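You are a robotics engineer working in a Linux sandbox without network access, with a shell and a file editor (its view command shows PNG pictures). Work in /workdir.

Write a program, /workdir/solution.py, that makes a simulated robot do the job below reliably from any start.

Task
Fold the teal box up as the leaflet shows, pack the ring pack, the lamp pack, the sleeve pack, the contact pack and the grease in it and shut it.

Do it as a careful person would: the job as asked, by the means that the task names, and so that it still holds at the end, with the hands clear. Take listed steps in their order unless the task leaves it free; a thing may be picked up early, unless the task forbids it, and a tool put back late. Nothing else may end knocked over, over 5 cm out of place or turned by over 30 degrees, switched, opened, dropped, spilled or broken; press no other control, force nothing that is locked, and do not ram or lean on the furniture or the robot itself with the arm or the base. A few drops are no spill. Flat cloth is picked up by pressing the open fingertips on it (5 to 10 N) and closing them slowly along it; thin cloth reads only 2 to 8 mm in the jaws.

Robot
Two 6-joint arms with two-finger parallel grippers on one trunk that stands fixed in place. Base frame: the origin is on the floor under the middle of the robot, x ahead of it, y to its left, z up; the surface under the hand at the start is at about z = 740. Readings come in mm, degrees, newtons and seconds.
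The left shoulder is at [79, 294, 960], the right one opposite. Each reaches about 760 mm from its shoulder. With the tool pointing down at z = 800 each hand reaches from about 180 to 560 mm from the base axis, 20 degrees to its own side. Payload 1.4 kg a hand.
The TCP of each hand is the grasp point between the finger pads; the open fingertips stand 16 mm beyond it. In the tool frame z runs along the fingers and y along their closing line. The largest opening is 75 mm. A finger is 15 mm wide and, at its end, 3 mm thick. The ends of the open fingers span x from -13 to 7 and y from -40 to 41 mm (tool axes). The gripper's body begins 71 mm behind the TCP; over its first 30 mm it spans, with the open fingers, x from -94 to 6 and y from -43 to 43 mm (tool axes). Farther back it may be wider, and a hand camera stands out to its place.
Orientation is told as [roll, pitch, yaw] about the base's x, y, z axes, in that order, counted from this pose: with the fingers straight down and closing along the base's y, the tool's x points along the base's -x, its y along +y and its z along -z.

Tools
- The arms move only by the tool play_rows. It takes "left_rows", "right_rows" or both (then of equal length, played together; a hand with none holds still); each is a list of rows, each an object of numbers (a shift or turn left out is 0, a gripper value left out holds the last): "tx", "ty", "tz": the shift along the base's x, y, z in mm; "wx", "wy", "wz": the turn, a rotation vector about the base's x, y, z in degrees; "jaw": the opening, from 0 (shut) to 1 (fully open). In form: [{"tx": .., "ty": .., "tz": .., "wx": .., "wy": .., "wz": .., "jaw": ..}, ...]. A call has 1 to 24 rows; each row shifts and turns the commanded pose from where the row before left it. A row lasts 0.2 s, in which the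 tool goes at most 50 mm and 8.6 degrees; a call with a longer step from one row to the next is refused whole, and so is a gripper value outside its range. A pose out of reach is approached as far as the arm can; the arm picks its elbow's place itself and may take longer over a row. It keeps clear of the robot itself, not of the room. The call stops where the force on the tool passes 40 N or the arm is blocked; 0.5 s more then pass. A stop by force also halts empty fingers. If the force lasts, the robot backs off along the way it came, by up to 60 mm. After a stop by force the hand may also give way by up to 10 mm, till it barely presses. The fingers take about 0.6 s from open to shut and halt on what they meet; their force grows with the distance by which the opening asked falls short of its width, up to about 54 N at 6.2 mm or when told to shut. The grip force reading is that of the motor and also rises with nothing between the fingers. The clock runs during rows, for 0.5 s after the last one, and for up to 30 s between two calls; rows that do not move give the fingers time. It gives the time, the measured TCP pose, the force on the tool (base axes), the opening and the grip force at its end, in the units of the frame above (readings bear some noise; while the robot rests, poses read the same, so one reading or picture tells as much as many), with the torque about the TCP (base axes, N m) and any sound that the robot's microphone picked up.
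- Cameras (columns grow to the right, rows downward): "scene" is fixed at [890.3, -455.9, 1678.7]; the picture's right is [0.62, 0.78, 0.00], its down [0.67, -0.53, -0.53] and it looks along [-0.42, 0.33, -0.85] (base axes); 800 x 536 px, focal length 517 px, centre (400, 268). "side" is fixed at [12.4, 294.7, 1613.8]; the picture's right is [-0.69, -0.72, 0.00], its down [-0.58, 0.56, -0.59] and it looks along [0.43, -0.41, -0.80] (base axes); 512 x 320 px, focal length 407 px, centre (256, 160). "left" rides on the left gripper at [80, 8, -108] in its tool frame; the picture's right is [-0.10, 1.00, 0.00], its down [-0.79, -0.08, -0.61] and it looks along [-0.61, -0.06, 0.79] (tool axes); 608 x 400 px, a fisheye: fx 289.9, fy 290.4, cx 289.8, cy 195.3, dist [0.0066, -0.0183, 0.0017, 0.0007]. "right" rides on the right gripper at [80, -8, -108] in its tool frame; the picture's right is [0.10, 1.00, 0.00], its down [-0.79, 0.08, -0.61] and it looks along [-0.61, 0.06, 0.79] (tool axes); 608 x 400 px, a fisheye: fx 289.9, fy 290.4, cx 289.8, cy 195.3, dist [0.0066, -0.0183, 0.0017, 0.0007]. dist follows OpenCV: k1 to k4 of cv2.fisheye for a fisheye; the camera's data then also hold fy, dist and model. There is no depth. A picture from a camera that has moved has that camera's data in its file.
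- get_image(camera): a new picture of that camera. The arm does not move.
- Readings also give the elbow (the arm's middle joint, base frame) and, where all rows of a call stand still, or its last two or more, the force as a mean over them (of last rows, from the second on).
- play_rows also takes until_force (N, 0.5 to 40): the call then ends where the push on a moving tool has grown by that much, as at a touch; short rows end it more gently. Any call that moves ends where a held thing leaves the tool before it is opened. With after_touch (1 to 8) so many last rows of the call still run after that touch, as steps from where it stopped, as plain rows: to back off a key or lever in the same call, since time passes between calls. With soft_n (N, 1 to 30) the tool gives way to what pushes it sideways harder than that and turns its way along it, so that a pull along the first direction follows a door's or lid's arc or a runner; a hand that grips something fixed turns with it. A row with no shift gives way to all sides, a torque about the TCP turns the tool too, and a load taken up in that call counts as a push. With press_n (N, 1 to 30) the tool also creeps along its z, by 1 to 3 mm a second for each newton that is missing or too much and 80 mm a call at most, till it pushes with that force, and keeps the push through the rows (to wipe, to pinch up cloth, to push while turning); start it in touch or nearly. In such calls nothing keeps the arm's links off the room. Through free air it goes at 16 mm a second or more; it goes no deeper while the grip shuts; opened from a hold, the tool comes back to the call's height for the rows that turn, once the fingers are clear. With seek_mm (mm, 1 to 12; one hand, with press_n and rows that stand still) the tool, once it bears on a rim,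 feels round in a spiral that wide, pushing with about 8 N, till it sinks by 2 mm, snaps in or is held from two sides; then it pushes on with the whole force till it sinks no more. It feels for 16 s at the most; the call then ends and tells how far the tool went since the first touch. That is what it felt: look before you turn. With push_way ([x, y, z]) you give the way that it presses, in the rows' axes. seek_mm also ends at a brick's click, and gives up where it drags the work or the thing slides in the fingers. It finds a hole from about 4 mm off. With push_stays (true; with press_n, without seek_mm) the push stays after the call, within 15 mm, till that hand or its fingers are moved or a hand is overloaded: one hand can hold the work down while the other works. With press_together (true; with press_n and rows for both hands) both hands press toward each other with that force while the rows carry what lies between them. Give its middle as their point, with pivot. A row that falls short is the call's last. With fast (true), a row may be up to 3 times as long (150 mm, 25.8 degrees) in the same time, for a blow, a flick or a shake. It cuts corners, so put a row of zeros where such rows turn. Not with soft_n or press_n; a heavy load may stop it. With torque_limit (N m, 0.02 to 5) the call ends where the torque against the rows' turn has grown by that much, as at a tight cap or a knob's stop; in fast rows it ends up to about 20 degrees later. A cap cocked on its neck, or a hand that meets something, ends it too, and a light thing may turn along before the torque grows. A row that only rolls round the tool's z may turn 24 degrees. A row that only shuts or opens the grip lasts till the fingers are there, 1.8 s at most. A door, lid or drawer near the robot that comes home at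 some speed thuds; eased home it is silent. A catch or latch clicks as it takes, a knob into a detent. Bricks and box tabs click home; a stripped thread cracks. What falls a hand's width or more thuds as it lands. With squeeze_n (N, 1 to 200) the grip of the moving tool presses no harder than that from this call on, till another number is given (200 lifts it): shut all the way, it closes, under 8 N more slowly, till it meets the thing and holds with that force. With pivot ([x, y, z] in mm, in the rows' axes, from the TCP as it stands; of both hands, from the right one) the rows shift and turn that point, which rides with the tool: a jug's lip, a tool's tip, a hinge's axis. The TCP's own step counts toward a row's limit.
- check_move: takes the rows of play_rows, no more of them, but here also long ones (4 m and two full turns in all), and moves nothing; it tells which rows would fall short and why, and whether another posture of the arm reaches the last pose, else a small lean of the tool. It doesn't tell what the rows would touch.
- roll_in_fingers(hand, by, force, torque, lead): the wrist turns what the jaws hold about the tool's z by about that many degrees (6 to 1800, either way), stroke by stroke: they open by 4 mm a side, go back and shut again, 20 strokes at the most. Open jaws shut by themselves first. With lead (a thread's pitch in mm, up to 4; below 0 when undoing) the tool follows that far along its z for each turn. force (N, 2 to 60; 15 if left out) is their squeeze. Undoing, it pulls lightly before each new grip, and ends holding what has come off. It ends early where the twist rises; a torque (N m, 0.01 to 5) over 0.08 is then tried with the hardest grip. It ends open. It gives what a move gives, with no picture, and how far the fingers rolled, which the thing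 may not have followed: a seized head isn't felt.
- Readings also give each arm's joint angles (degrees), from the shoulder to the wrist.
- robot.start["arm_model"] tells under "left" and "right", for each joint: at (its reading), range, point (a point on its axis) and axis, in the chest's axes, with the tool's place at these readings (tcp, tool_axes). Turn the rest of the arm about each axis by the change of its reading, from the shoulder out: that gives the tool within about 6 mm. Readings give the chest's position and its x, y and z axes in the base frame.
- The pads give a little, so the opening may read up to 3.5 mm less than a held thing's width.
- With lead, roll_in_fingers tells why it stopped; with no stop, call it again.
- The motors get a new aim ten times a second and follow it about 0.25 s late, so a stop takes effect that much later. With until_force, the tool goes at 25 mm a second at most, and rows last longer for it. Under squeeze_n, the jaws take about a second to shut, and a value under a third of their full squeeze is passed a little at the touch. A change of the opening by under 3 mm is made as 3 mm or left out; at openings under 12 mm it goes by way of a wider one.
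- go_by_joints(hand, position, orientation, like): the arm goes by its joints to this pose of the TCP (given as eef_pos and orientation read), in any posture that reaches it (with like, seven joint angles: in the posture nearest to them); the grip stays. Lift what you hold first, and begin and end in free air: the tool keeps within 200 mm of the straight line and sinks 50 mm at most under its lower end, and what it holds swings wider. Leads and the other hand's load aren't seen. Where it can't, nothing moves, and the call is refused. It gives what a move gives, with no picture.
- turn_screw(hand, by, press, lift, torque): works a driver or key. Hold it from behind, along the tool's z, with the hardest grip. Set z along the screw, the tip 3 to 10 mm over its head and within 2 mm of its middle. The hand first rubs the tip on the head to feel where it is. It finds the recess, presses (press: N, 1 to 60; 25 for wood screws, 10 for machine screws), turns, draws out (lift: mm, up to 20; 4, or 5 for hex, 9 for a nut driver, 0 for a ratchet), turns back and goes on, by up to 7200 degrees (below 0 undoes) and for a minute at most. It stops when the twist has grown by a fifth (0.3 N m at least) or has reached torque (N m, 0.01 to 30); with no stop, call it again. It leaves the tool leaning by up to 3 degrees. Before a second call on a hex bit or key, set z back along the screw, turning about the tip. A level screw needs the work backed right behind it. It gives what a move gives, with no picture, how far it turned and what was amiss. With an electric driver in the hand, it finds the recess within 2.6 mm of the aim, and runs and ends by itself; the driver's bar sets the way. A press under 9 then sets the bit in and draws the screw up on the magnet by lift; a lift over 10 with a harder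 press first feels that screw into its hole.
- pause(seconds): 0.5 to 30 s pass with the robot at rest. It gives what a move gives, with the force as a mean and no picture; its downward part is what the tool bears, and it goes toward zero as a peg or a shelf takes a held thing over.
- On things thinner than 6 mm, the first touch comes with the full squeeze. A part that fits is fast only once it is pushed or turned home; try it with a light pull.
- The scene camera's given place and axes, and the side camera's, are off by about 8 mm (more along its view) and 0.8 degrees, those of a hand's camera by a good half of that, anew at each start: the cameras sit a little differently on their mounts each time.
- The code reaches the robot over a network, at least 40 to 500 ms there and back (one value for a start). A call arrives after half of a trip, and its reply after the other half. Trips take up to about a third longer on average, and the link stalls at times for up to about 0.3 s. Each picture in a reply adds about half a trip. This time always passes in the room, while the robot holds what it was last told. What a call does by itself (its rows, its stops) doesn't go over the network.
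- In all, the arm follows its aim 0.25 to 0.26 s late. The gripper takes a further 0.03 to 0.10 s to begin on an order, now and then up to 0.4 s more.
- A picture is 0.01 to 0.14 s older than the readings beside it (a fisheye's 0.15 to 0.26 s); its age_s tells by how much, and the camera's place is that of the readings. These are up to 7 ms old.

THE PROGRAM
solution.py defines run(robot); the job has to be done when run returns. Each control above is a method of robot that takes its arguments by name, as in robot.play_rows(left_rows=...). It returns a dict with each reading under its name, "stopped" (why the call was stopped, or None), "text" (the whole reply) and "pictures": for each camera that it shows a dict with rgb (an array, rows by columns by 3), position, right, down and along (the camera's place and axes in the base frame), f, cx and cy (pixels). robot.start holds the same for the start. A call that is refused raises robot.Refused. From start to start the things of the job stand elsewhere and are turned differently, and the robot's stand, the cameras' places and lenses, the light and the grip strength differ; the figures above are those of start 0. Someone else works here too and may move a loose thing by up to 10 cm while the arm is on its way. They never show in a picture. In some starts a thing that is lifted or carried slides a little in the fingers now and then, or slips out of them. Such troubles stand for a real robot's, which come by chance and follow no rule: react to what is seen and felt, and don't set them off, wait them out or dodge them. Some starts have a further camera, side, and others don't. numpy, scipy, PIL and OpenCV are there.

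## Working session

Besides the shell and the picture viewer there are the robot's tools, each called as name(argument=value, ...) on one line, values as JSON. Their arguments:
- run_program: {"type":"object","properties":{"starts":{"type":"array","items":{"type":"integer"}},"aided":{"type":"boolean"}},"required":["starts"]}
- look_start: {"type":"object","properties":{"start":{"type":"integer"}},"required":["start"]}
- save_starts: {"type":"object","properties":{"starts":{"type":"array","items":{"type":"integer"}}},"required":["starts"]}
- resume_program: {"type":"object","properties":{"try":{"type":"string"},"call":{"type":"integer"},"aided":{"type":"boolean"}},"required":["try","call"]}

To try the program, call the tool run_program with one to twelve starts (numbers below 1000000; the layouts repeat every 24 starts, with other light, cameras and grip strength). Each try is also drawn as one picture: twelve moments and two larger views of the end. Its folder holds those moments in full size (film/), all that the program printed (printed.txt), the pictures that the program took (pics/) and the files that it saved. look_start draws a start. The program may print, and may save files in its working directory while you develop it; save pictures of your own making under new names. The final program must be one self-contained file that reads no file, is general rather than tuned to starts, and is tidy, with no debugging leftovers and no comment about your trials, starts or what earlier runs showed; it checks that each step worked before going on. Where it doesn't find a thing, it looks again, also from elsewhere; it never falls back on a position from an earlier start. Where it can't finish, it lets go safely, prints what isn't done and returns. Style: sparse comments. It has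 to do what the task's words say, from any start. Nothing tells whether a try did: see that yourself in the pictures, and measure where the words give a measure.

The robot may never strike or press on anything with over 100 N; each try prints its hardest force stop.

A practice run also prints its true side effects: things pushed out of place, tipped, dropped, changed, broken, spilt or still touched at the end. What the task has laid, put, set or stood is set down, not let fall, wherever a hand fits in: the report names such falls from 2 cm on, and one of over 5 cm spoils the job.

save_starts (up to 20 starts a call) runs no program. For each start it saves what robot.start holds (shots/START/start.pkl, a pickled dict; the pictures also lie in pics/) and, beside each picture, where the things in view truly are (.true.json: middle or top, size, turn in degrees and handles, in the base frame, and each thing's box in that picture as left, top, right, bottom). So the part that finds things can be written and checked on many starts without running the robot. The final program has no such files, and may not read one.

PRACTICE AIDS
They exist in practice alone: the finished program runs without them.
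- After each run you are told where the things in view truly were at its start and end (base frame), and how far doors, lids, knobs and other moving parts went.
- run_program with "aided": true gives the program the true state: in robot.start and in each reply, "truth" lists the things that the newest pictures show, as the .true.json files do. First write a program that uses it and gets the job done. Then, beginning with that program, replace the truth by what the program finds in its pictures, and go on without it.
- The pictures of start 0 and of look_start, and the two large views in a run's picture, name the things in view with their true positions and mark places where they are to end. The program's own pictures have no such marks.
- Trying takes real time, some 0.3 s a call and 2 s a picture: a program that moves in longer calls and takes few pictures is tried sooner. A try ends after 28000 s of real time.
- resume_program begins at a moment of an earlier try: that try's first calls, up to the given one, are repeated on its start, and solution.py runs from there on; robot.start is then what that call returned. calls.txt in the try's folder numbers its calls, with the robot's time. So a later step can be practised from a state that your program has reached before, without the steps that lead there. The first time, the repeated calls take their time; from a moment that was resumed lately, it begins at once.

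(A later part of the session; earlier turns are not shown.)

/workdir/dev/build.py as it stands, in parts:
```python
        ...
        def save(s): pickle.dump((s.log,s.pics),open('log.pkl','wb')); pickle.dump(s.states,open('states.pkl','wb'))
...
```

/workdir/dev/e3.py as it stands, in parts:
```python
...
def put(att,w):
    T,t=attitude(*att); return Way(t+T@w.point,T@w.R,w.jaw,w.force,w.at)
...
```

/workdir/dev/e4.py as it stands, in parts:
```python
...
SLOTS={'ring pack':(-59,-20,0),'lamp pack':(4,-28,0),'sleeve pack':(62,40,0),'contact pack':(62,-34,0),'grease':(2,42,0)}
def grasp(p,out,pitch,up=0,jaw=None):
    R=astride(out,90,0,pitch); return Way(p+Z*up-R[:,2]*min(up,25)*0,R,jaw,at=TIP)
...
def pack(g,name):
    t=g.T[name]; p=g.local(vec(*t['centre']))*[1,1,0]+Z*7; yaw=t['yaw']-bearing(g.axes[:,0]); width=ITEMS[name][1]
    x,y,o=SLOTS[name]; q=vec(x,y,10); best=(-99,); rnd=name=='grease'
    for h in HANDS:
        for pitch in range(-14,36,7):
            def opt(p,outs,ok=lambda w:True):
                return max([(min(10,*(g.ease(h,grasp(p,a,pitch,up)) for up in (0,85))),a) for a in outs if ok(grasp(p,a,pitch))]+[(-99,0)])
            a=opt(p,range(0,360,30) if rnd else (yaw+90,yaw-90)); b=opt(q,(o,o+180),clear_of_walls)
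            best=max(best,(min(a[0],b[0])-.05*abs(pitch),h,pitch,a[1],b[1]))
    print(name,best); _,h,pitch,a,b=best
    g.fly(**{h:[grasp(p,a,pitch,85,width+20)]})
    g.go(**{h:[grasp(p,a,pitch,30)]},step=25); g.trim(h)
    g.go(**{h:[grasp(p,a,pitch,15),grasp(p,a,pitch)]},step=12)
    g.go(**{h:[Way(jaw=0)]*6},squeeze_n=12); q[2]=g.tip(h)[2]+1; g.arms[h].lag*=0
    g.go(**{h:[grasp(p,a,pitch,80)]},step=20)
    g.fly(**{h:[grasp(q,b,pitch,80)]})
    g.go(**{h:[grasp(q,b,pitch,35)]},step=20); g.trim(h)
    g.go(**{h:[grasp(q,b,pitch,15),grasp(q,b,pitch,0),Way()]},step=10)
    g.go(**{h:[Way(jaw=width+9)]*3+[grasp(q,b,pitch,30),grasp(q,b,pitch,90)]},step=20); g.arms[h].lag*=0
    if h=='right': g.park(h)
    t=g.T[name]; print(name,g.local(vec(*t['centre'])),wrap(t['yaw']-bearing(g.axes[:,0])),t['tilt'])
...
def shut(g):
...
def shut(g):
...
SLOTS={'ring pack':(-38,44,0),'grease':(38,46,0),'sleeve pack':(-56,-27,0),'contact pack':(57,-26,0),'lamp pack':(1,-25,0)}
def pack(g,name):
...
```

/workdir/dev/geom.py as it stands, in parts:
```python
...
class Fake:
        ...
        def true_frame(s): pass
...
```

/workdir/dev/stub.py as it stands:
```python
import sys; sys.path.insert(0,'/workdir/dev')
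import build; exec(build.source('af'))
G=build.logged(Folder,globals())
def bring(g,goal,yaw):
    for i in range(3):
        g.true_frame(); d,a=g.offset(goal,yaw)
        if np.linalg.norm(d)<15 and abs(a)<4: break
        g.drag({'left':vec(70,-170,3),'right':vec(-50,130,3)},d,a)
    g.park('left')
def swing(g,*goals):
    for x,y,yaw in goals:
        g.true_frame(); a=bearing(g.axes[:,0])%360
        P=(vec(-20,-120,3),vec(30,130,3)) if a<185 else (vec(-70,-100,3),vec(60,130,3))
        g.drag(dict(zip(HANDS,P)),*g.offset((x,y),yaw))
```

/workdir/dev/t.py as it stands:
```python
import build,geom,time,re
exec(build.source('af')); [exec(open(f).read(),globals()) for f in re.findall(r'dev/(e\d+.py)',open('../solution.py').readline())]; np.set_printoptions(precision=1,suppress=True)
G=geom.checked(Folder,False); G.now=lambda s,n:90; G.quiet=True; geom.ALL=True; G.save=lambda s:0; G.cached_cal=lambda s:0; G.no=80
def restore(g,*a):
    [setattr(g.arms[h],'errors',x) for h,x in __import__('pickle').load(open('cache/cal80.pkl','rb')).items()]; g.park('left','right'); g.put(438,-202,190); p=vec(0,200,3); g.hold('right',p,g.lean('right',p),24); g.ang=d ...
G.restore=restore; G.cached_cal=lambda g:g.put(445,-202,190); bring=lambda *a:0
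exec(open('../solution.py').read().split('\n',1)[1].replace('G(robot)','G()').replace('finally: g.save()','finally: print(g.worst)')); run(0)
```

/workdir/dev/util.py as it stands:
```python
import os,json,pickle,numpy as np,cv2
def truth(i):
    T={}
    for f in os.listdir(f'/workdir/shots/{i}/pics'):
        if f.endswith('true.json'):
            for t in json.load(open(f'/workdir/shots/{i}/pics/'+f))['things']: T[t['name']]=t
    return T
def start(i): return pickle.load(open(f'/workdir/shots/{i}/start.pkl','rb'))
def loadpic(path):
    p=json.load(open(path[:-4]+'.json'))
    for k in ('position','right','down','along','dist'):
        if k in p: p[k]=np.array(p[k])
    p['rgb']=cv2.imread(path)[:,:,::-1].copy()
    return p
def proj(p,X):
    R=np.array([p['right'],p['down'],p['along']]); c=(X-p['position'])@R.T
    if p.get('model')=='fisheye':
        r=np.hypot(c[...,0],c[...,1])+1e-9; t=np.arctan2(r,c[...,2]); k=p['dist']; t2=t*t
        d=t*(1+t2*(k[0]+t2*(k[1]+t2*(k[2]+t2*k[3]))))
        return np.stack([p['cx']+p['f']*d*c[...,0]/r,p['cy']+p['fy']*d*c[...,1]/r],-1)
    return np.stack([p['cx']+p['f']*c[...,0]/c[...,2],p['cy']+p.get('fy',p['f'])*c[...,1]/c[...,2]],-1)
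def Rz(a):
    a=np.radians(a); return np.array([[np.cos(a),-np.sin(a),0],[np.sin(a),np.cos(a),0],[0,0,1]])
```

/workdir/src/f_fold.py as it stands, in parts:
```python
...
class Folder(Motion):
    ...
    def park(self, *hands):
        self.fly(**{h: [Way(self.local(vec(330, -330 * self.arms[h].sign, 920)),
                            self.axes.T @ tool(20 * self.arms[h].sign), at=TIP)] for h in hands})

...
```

```bash
cd /workdir; cut -c1-200 runs/064_start80/out.txt | tail -n +5
```

```text
#240 go t=597 r[32 130 171] e[-3 -1 -3] F[1 1 -3] o0/42 | 490,23,211 
#241 go t=599 l[91 -39 29] e[81 49 -17] F[-1 -1 0] o70/0 r[12 45 177] e[-3 1 0] F[5 0 -2] o0/42 | 490,23,211 
#242 go t=602 r[9 9 138] e[-3 1 1] F[7 -2 0] o0/42 | 490,23,211 LBe=94
#243 go t=604 l[95 -87 51] e[85 38 -25] F[2 -5 0] o70/0 | 519,40,198 B=28
#244 go t=605 r[14 -1 108] e[2 1 -4] F[7 2 0] o0/42 | 519,40,198 
#245 go t=607 r[14 2 89] e[2 1 -6] F[6 1 0] o0/42 | 519,40,198 
#246 go t=609 l[84 -33 55] e[74 57 -22] F[3 -2 1] o70/0 | 566,48,185 B=29
#247 go t=611 l[83 -2 61] e[73 66 -16] F[1 -3 0] o70/0 | 569,48,184 
#248 go t=612 r[19 0 79] e[7 6 5] F[6 4 4] o0/43 | 569,48,184 
#249 go t=613 r[18 -1 78] e[6 6 9] F[0 3 6] o0/42 | 569,49,184 
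#250 go t=614 r[19 -2 77] e[7 4 11] F[-1 3 8] o0/42 | 569,49,184 
#251 go t=615 r[20 -3 76] e[8 4 13] F[3 3 8] o0/42 | 569,49,184 
#252 go t=617 l[82 -81 77] e[72 59 -23] F[-3 3 -2] o70/0 | 564,60,181 
#253 go t=620 r[34 11 24] e[22 19 -32] F[-2 0 3] o0/42 | 564,60,181 
#254 go t=626 r[35 11 22] e[23 19 -34] F[-2 -2 9] o0/42 | 564,60,181 
#255 go t=627 r[35 11 22] e[23 19 -34] F[-2 -1 8] o0/42 | 564,60,181 
#256 go t=630 r[35 9 27] e[0 -2 -5] F[-5 -2 -1] o0/42 | 564,60,181 
#257 go t=632 r[34 9 120] e[-1 0 -7] F[0 1 -3] o0/42 | 564,60,181 
#258 shut t=636 | 564,60,181 
#259 shut t=646 | 564,60,181 
```

```bash
cd /workdir
python3 - <<'E'
s=open('dev/e4.py').read()
s=s.replace("squeeze_n=12); q[2]=g.tip(h)[2]+1; g.arms[h].lag*=0\n    g.go(**{h:[grasp(p,a,pitch,100)]},step=25)\n","squeeze_n=20); q[2]=g.tip(h)[2]+1; g.arms[h].lag*=0\n    g.go(**{h:[grasp(p,a,pitch,100)]},step=25)\n    if g.read['left_opening']<width-8 and not g.quiet: return pack(g,name)\n")
open('dev/e4.py','w').write(s)
E
cat > solution.py <<'E'
exec(open('/workdir/dev/stub.py').read()); exec(open('/workdir/dev/e1.py').read()); exec(open('/workdir/dev/e2.py').read()); exec(open('/workdir/dev/e3.py').read()); exec(open('/workdir/dev/e4.py').read())
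def run(robot):
    g=G(robot); g.restore('059_start80',183); g.ang=dict(R=90,L=90,RBe=80,LBe=80,RFe=90,LFe=90,F=90,T=90,I=90)
    try:
        if g.quiet: g.put(446,-58,206); g.park('right'); g.T=__import__('util').truth(8)
        g.true_frame()
        for n in list(SLOTS)[2:]: pack(g,n)
        g.true_frame(); shut(g)
    except Trouble as e: print(e)
    finally: g.save()
E
cd dev; python3 t.py
```

```text
sleeve pack (np.float64(6.555110297011976), 'left', 21, np.float64(107.0), 0)
pack  t=22 room 8 gap 999 body 134 lL
go  t=29 room 6 gap 999 body 34 lL
sleeve pack [ -84.8 -294.7   10. ] 17.0 0
contact pack (9.3, 'left', 14, np.float64(399.0), 0)
contact pack [-175.7 -323.7    9. ] -51.0 0
lamp pack (8.95, 'left', 21, np.float64(26.0), 0)
lamp pack [-269.8 -347.9   11. ] 116.0 0
[np.float64(6.440930168538387), np.float64(37.66025596541946), np.float64(21.82862051860195)]
```

resume_program(try="059_start80", call=183, aided=true)

```text
start 80: the program ran to its end; ended at 585 s after 54 calls; force stops 0; side effects: none; picture: runs/065_start80/film.png
truly, at the start (base frame, mm): teal box middle [505.0, 21.0, 741.0], turned 161.0 degrees; ring pack middle [612.0, 309.0, 750.0], turned -54.0 degrees; teal box inside top [505.0, 19.0, 743.0], turned 161.0 degrees; lamp pack middle [536.0, 373.0, 751.0], turned -38.0 degrees; sleeve pack middle [393.0, 244.0, 750.0], turned -137.0 degrees; contact pack middle [462.0, 310.0, 749.0], turned 155.0 degrees; grease middle [301.0, 219.0, 750.0], turned -89.0 degrees; teal box right back ear middle [347.0, -43.0, 741.0], turned to 0.0 degrees (shut 90.0, open 0.0); teal box right side middle [384.0, 63.0, 741.0], turned to 0.0 degrees (shut 90.0, open 0.0); teal box right lid wing middle [320.0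, -152.0, 741.0], turned to 0.0 degrees (shut 90.0, open 0.0); teal box back wall middle [468.0, -86.0, 741.0], turned to -0.0 degrees (shut 90.0, open 0.0); teal box right front ear middle [422.0, 169.0, 741.0], turned to -0.0 degrees (shut 90.0, open 0.0); teal box lid middle [432.0, -188.0, 741.0], turned to 0.0 degrees (shut 90.0, open 0.0); green patch lead middle [287.0, 473.0, 743.0]; green patch plug middle [405.0, 439.0, 745.0], turned -78.0 degrees; teal box front wall middle [543.0, 128.0, 741.0], turned to -0.0 degrees (shut 90.0, open 0.0)
truly, at the end (base frame, mm): teal box middle [447.0, -63.0, 741.0], turned -155.0 degrees; ring pack middle [612.0, 309.0, 750.0], turned -54.0 degrees; teal box inside top [448.0, -64.0, 743.0], turned -155.0 degrees; lamp pack middle [433.0, -35.0, 754.0], turned -66.0 degrees; sleeve pack middle [487.0, -7.0, 753.0], turned 115.0 degrees; contact pack middle [384.0, -56.0, 752.0], turned 115.0 degrees; grease middle [301.0, 219.0, 750.0], turned -89.0 degrees; teal box wall top middle [412.0, 13.0, 795.0], turned to 79.9 degrees (shut 90.0, open 0.0); teal box front wall middle [410.0, 16.0, 768.0], turned to 89.6 degrees (shut 90.0, open 0.0); teal box inner wall middle [413.0, 10.0, 770.0], turned to 99.2 degrees (shut 90.0, open 0.0); teal box lid middle [450.0, -69.0, 793.0], turned to 93.1 degrees (shut 90.0, open 0.0); teal box lid flap middle [415.0, 6.0, 770.0], turned to 86.7 degrees (shut 90.0, open 0.0); teal box right front ear middle [346.0, -17.0, 768.0], turned to 89.6 degrees (shut 90.0, open 0.0); teal box right lid wing middle [363.0, -106.0, 773.0], turned to 96.0 degrees (shut 90.0, open 0.0); teal box right side middle [355.0, -105.0, 768.0], turned to 89.7 degrees (shut 90.0, open 0.0); teal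 box back wall middle [484.0, -142.0, 768.0], turned to 87.8 degrees (shut 90.0, open 0.0)
truly, parts that move: teal box right back ear turns from 90 (shut) to 0 (open) degrees: 0 at the start, 0 to 92.6 on the way, 92.6 at the end; teal box right side turns from 90 (shut) to 0 (open) degrees: 0 at the start, 0 to 89.7 on the way, 89.7 at the end; teal box right lid wing turns from 90 (shut) to 0 (open) degrees: 0 at the start, 0 to 96.1 on the way, 96 at the end; teal box back wall turns from 90 (shut) to 0 (open) degrees: -0 at the start, -0 to 90.5 on the way, 87.8 at the end; teal box right front ear turns from 90 (shut) to 0 (open) degrees: -0 at the start, -0 to 89.6 on the way, 89.6 at the end; teal box lid turns from 90 (shut) to 0 (open) degrees: 0 at the start, 0 to 93.2 on the way, 93.1 at the end; teal box front wall turns from 90 (shut) to 0 (open) degrees: -0 at the start, -0 to 89.6 on the way, 89.6 at the end; teal box wall top turns from 90 (shut) to 0 (open) degrees: 79.9 at the start, 79.9 to 79.9 on the way, 79.9 at the end
```

```bash
cd /workdir; grep -v '^#' runs/065_start80/out.txt; cut -c1-200 runs/065_start80/out.txt | tail -n 26
```

```text
sleeve pack (np.float64(6.555110297012004), 'left', 21, np.float64(107.0), 0)
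sleeve pack [-59.2 -32.3  13. ] -91.0 0
contact pack (9.3, 'left', 14, np.float64(399.0), 0)
contact pack (9.3, 'left', 14, np.float64(401.0), 0)
contact pack [ 54.4 -32.1  12. ] -91.0 0
lamp pack (8.95, 'left', 21, np.float64(26.0), 0)
lamp pack [  0.7 -30.4  14. ] 89.0 0
#213 go t=525 l[1 -23 62] e[0 2 1] F[1 -3 0] o39/17 | 446,-58,206 
#214 go t=527 l[2 -26 9] e[1 -1 3] F[0 1 1] o39/16 | 446,-58,206 
#215 go t=530 l[0 -26 110] e[-1 -1 -6] F[-3 8 -1] o48/0 | 446,-58,206 
lamp pack [  0.7 -30.4  14. ] 89.0 0
#216 shut t=531 l[9 -122 117] e[-1 3 -3] F[-3 5 -2] o70/0 | 446,-58,206 
#217 go t=534 l[8 -87 48] e[-2 1 2] F[1 -2 -2] o70/0 | 446,-58,206 
#218 shut t=535 r[122 246 143] e[-2 -1 -2] F[-3 4 -2] o0/43 | 446,-58,206 
#219 go t=538 r[60 230 27] e[-2 0 2] F[3 0 2] o0/42 | 446,-58,206 
#220 go t=541 r[32 133 172] e[-3 2 -1] F[-3 3 -2] o0/42 | 456,-57,211 t2 z744 Lid=6
#221 go t=543 l[9 -86 48] e[-1 2 2] F[0 -2 0] o70/0 r[8 50 181] e[-7 6 4] F[6 -1 0] o0/42 | 450,-59,206 t2 z745 Lid=17
#222 go t=545 r[4 8 145] e[-8 1 9] F[2 0 1] o0/42 | 447,-58,205 Lid=41
#223 go t=546 l[9 -126 73] e[-1 -1 -3] F[-2 0 -2] o70/0 | 447,-57,205 B=90
#224 go t=548 r[6 -1 116] e[-6 1 4] F[-3 1 2] o0/43 | 447,-57,205 Lid=56
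#225 go t=549 r[9 -1 99] e[-3 -1 4] F[3 0 1] o0/42 | 447,-57,205 Lid=65
#226 go t=550 r[9 -2 93] e[-3 -2 3] F[0 0 2] o0/42 | 447,-57,205 Lid=68
#227 go t=552 l[9 -90 79] e[-1 0 2] F[0 1 -1] o70/0 | 447,-57,205 Flap=75
#228 go t=554 l[9 -66 81] e[-1 2 4] F[1 -5 0] o70/0 | 447,-59,205 B=89 Lid=70 Flap=104
#229 go t=555 r[12 -5 68] e[0 2 -2] F[1 0 2] o0/42 | 448,-62,205 Lid=85 Flap=93
#230 go t=558 l[8 -138 99] e[-2 2 -1] F[-2 2 -2] o70/0 | 448,-62,205 
#231 go t=559 r[14 -8 53] e[2 0 -3] F[1 0 6] o0/43 | 447,-63,205 B=90 Lid=93 Flap=87 R=90
#232 go t=565 r[14 -8 51] e[2 1 -5] F[0 1 10] o0/42 | 447,-63,205 B=89 RBe=93
#233 go t=566 r[14 -8 51] e[2 1 -5] F[0 -1 11] o0/42 | 447,-63,205 
#234 go t=568 r[12 -10 58] e[-3 -2 -3] F[-2 1 0] o0/43 | 447,-63,205 B=88
#235 go t=570 r[9 -10 153] e[-2 -1 -4] F[7 0 -2] o0/42 | 447,-63,205 
#236 shut t=574 | 447,-63,205 
#237 shut t=585 | 447,-63,205 
```

```bash
cd /workdir; cat dev/top2.py; cd dev; python3 - <<'E'
from util import *
N=['ring pack','lamp pack','sleeve pack','contact pack','grease']
for i in range(24):
    T=truth(i); b=T['teal box']; s=start(i)
    print(i,'box %d,%d,%d'%(*b['centre'][:2],b['yaw']%360),' '.join('%s %d,%d'%(n[0],*T[n]['centre'][:2]) if n in T else n[0]+'?' for n in N),'side' in s['pictures'])
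T=truth(0); print(list(T)); print(T['ring pack'],T['grease'])
E
```

```text
from util import *; import sys
ims=[]; S=0.3
for st in map(int,sys.argv[2:]):
    s=start(st)
    GX,GY=np.meshgrid(np.arange(1050,100,-1/S),np.arange(450,-850,-1/S),indexing='ij')
    X=np.stack([GX,GY,np.full_like(GX,741)],-1); p=s['pictures']['scene']; uv=proj(p,X).astype(np.float32)
    im=cv2.remap(p['rgb'],uv[...,0],uv[...,1],cv2.INTER_LINEAR)
    px=lambda x,y:(int((450-y)*S),int((1050-x)*S))
    for x in range(200,1100,100):
        for y in range(-800,500,100): cv2.circle(im,px(x,y),2 if y in(0,-600) else 1,(255,0,0) if x!=400 else (0,0,255),-1)
    cv2.putText(im,str(st),(5,20),0,.7,(255,255,0),2); ims.append(im)
n=int(sys.argv[1]); cv2.imwrite('/workdir/view/a.png',np.vstack([np.hstack(ims[i:i+n]) for i in range(0,len(ims),n)])[:,:,::-1])
0 box 464,-137,211 r 296,226 l 571,108 s 414,221 c 291,35 g 317,124 True
1 box 492,-326,202 r 490,82 l 319,-60 s 294,-198 c 575,-65 g 383,18 True
2 box 539,-172,171 r 562,236 l 428,112 s 427,240 c 286,232 g 324,144 True
3 box 510,-198,171 r 358,11 l 629,75 s 364,187 c 528,150 g 388,98 True
4 box 544,-224,170 r 470,199 l 321,186 s 352,17 c 481,57 g 588,247 True
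5 box 546,-212,166 r 459,217 l 565,241 s 346,141 c 511,88 g 326,63 True
6 box 528,-286,162 r 369,-65 l 593,-9 s 512,82 c 311,108 g 466,-10 True
7 box 504,-145,171 r 630,179 l 548,314 s 408,271 c 353,197 g 313,89 True
8 box 505,21,161 r 612,309 l 536,373 s 393,244 c 462,310 g 301,219 True
9 box 460,-162,168 r 521,155 l 466,255 s 315,63 c 351,165 g 385,310 True
10 box 486,-191,189 r 522,178 l 417,151 s 271,-4 c 343,77 g 240,95 True
11 box 504,-308,197 r 553,-11 l 378,-38 s 326,-107 c 335,88 g 475,40 True
12 box 509,-169,183 r 564,109 l 689,244 s 465,229 c 306,65 g 407,95 True
13 box 486,-186,170 r 543,123 l 618,331 s 419,131 c 547,244 g 426,280 True
14 box 517,-199,176 r 683,53 l 401,-9 s 557,163 c 461,76 g 344,97 True
15 box 499,-259,180 r 597,-6 l 647,90 s 483,88 c 269,0 g 314,134 True
16 box 479,-214,169 r 473,182 l 343,200 s 560,153 c 283,-18 g 332,84 True
17 box 562,-289,170 r 604,41 l 318,-111 s 528,67 c 410,-40 g 426,112 True
18 box 506,-183,203 r 388,179 l 520,99 s 394,67 c 625,222 g 278,76 True
19 box 499,-243,189 r 547,10 l 668,81 s 580,156 c 395,-5 g 442,129 True
20 box 555,-210,158 r 700,116 l 499,70 s 434,150 c 321,166 g 360,-12 True
21 box 517,-223,166 r 328,-60 l 426,131 s 291,95 c 551,87 g 355,29 True
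22 box 514,-161,175 r 541,224 l 420,229 s 346,43 c 543,108 g 313,160 True
23 box 524,-259,201 r 572,129 l 429,34 s 474,209 c 358,97 g 261,178 True
['teal box', 'ring pack', 'teal box inside', 'lamp pack', 'sleeve pack', 'contact pack', 'grease', 'teal box right front ear', 'teal box right side', 'teal box front wall', 'teal box wall top', 'teal box inner wall', 'green patch plug', 'green patch lead', 'teal box right back ear', 'teal box left front ear']
{'name': 'ring pack', 'centre': [296.0, 226.0, 750.0], 'size': [66.0, 48.0, 20.0], 'yaw': 136.0, 'tilt': 0, 'foot_top_z': [740.0, 760.0], 'box': [254, 4, 328, 73]} {'name': 'grease', 'centre': [317.0, 124.0, 750.0], 'size': [49.0, 49.0, 21.0], 'yaw': 35.0, 'tilt': 0, 'foot_top_z': [740.0, 761.0], 'box': [181, 45, 229, 91]}
```

```bash
cd /workdir/dev; python3 top2.py 4 0 1 2 3 4 5 6 7 9 10 11 12
```

```text
(no output)
```

View /workdir/view/a.png

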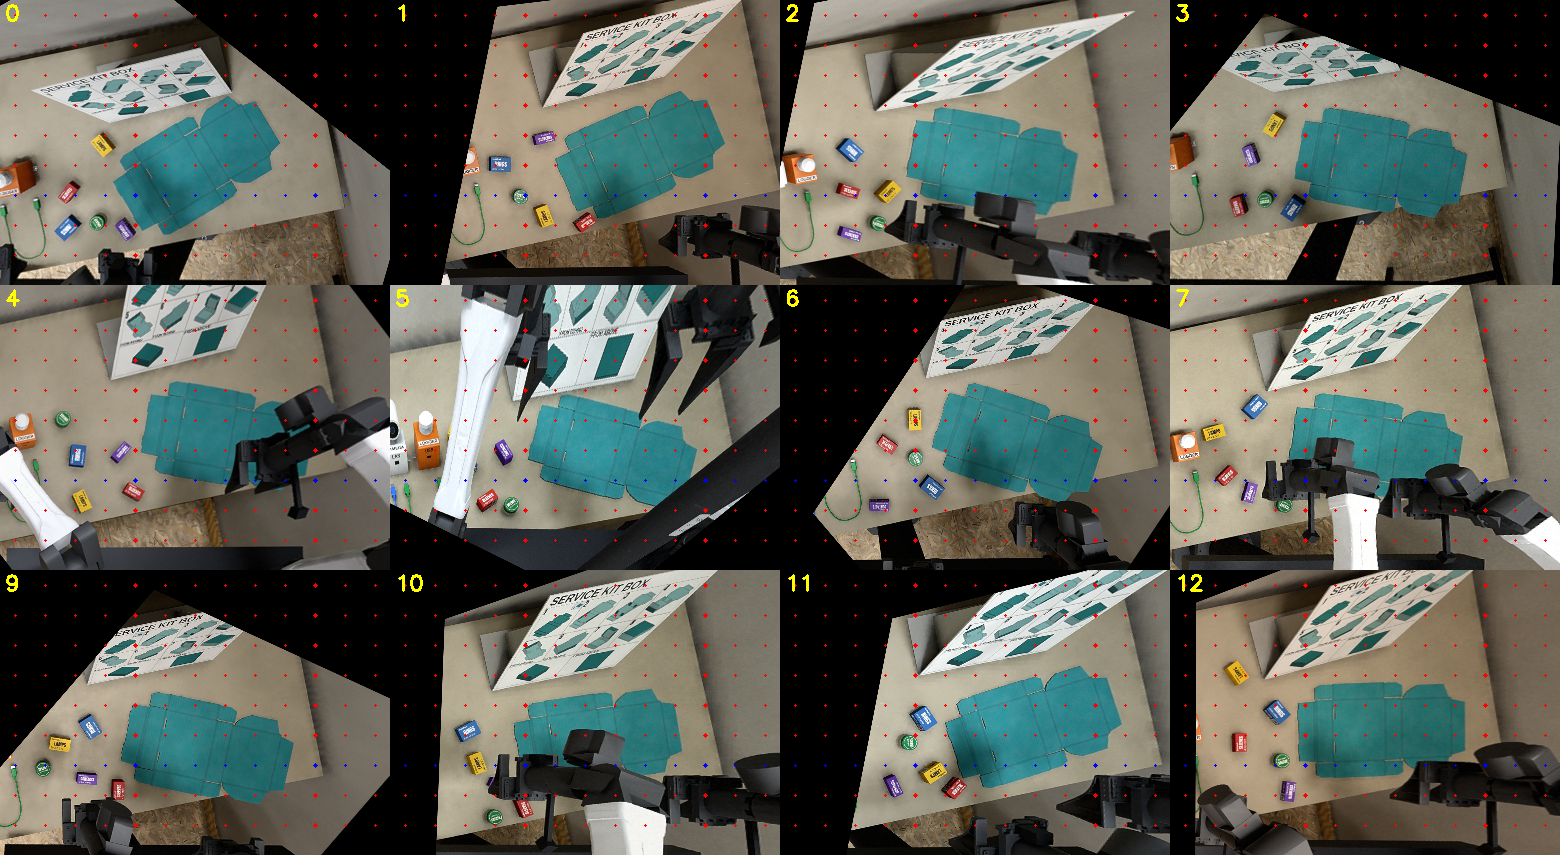

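```bash
cd /workdir; ls; ls src dev; wc -l src/* dev/*.py
```

```text
dev
geo.py
pics
runs
shots
solution.py
src
start0
view
dev:
__pycache__
aik.py
brief.py
build.py
cache
cal.pkl
cal.py
cal2.py
cal3.py
cal4.py
calib.py
clash.py
e1.py
e2.py
e3.py
e4.py
ev.py
exp.py
flat.py
geom.py
kin.py
mont.py
p_.py
pl.py
reach.py
rect.npy
rect.py
rig.py
rig2.py
s1.py
s2.py
s3.py
scan.py
stiff.py
stub.py
t.py
t2.py
t3.py
t4.py
top.py
top2.py
util.py

src:
a_core.py
f_fold.py
   255 src/a_core.py
   146 src/f_fold.py
    23 dev/aik.py
    12 dev/brief.py
    49 dev/build.py
    36 dev/cal.py
    56 dev/cal2.py
    60 dev/cal3.py
    29 dev/cal4.py
    41 dev/calib.py
    43 dev/clash.py
    49 dev/e1.py
   120 dev/e2.py
   187 dev/e3.py
   198 dev/e4.py
    13 dev/ev.py
    97 dev/exp.py
    63 dev/flat.py
    87 dev/geom.py
    33 dev/kin.py
    15 dev/mont.py
     8 dev/p_.py
    12 dev/pl.py
    16 dev/reach.py
    26 dev/rect.py
    75 dev/rig.py
    51 dev/rig2.py
    19 dev/s1.py
    13 dev/s2.py
    16 dev/s3.py
    20 dev/scan.py
    10 dev/stiff.py
    14 dev/stub.py
     7 dev/t.py
     5 dev/t2.py
    16 dev/t3.py
    17 dev/t4.py
    14 dev/top.py
    12 dev/top2.py
    23 dev/util.py
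  1986 total
```

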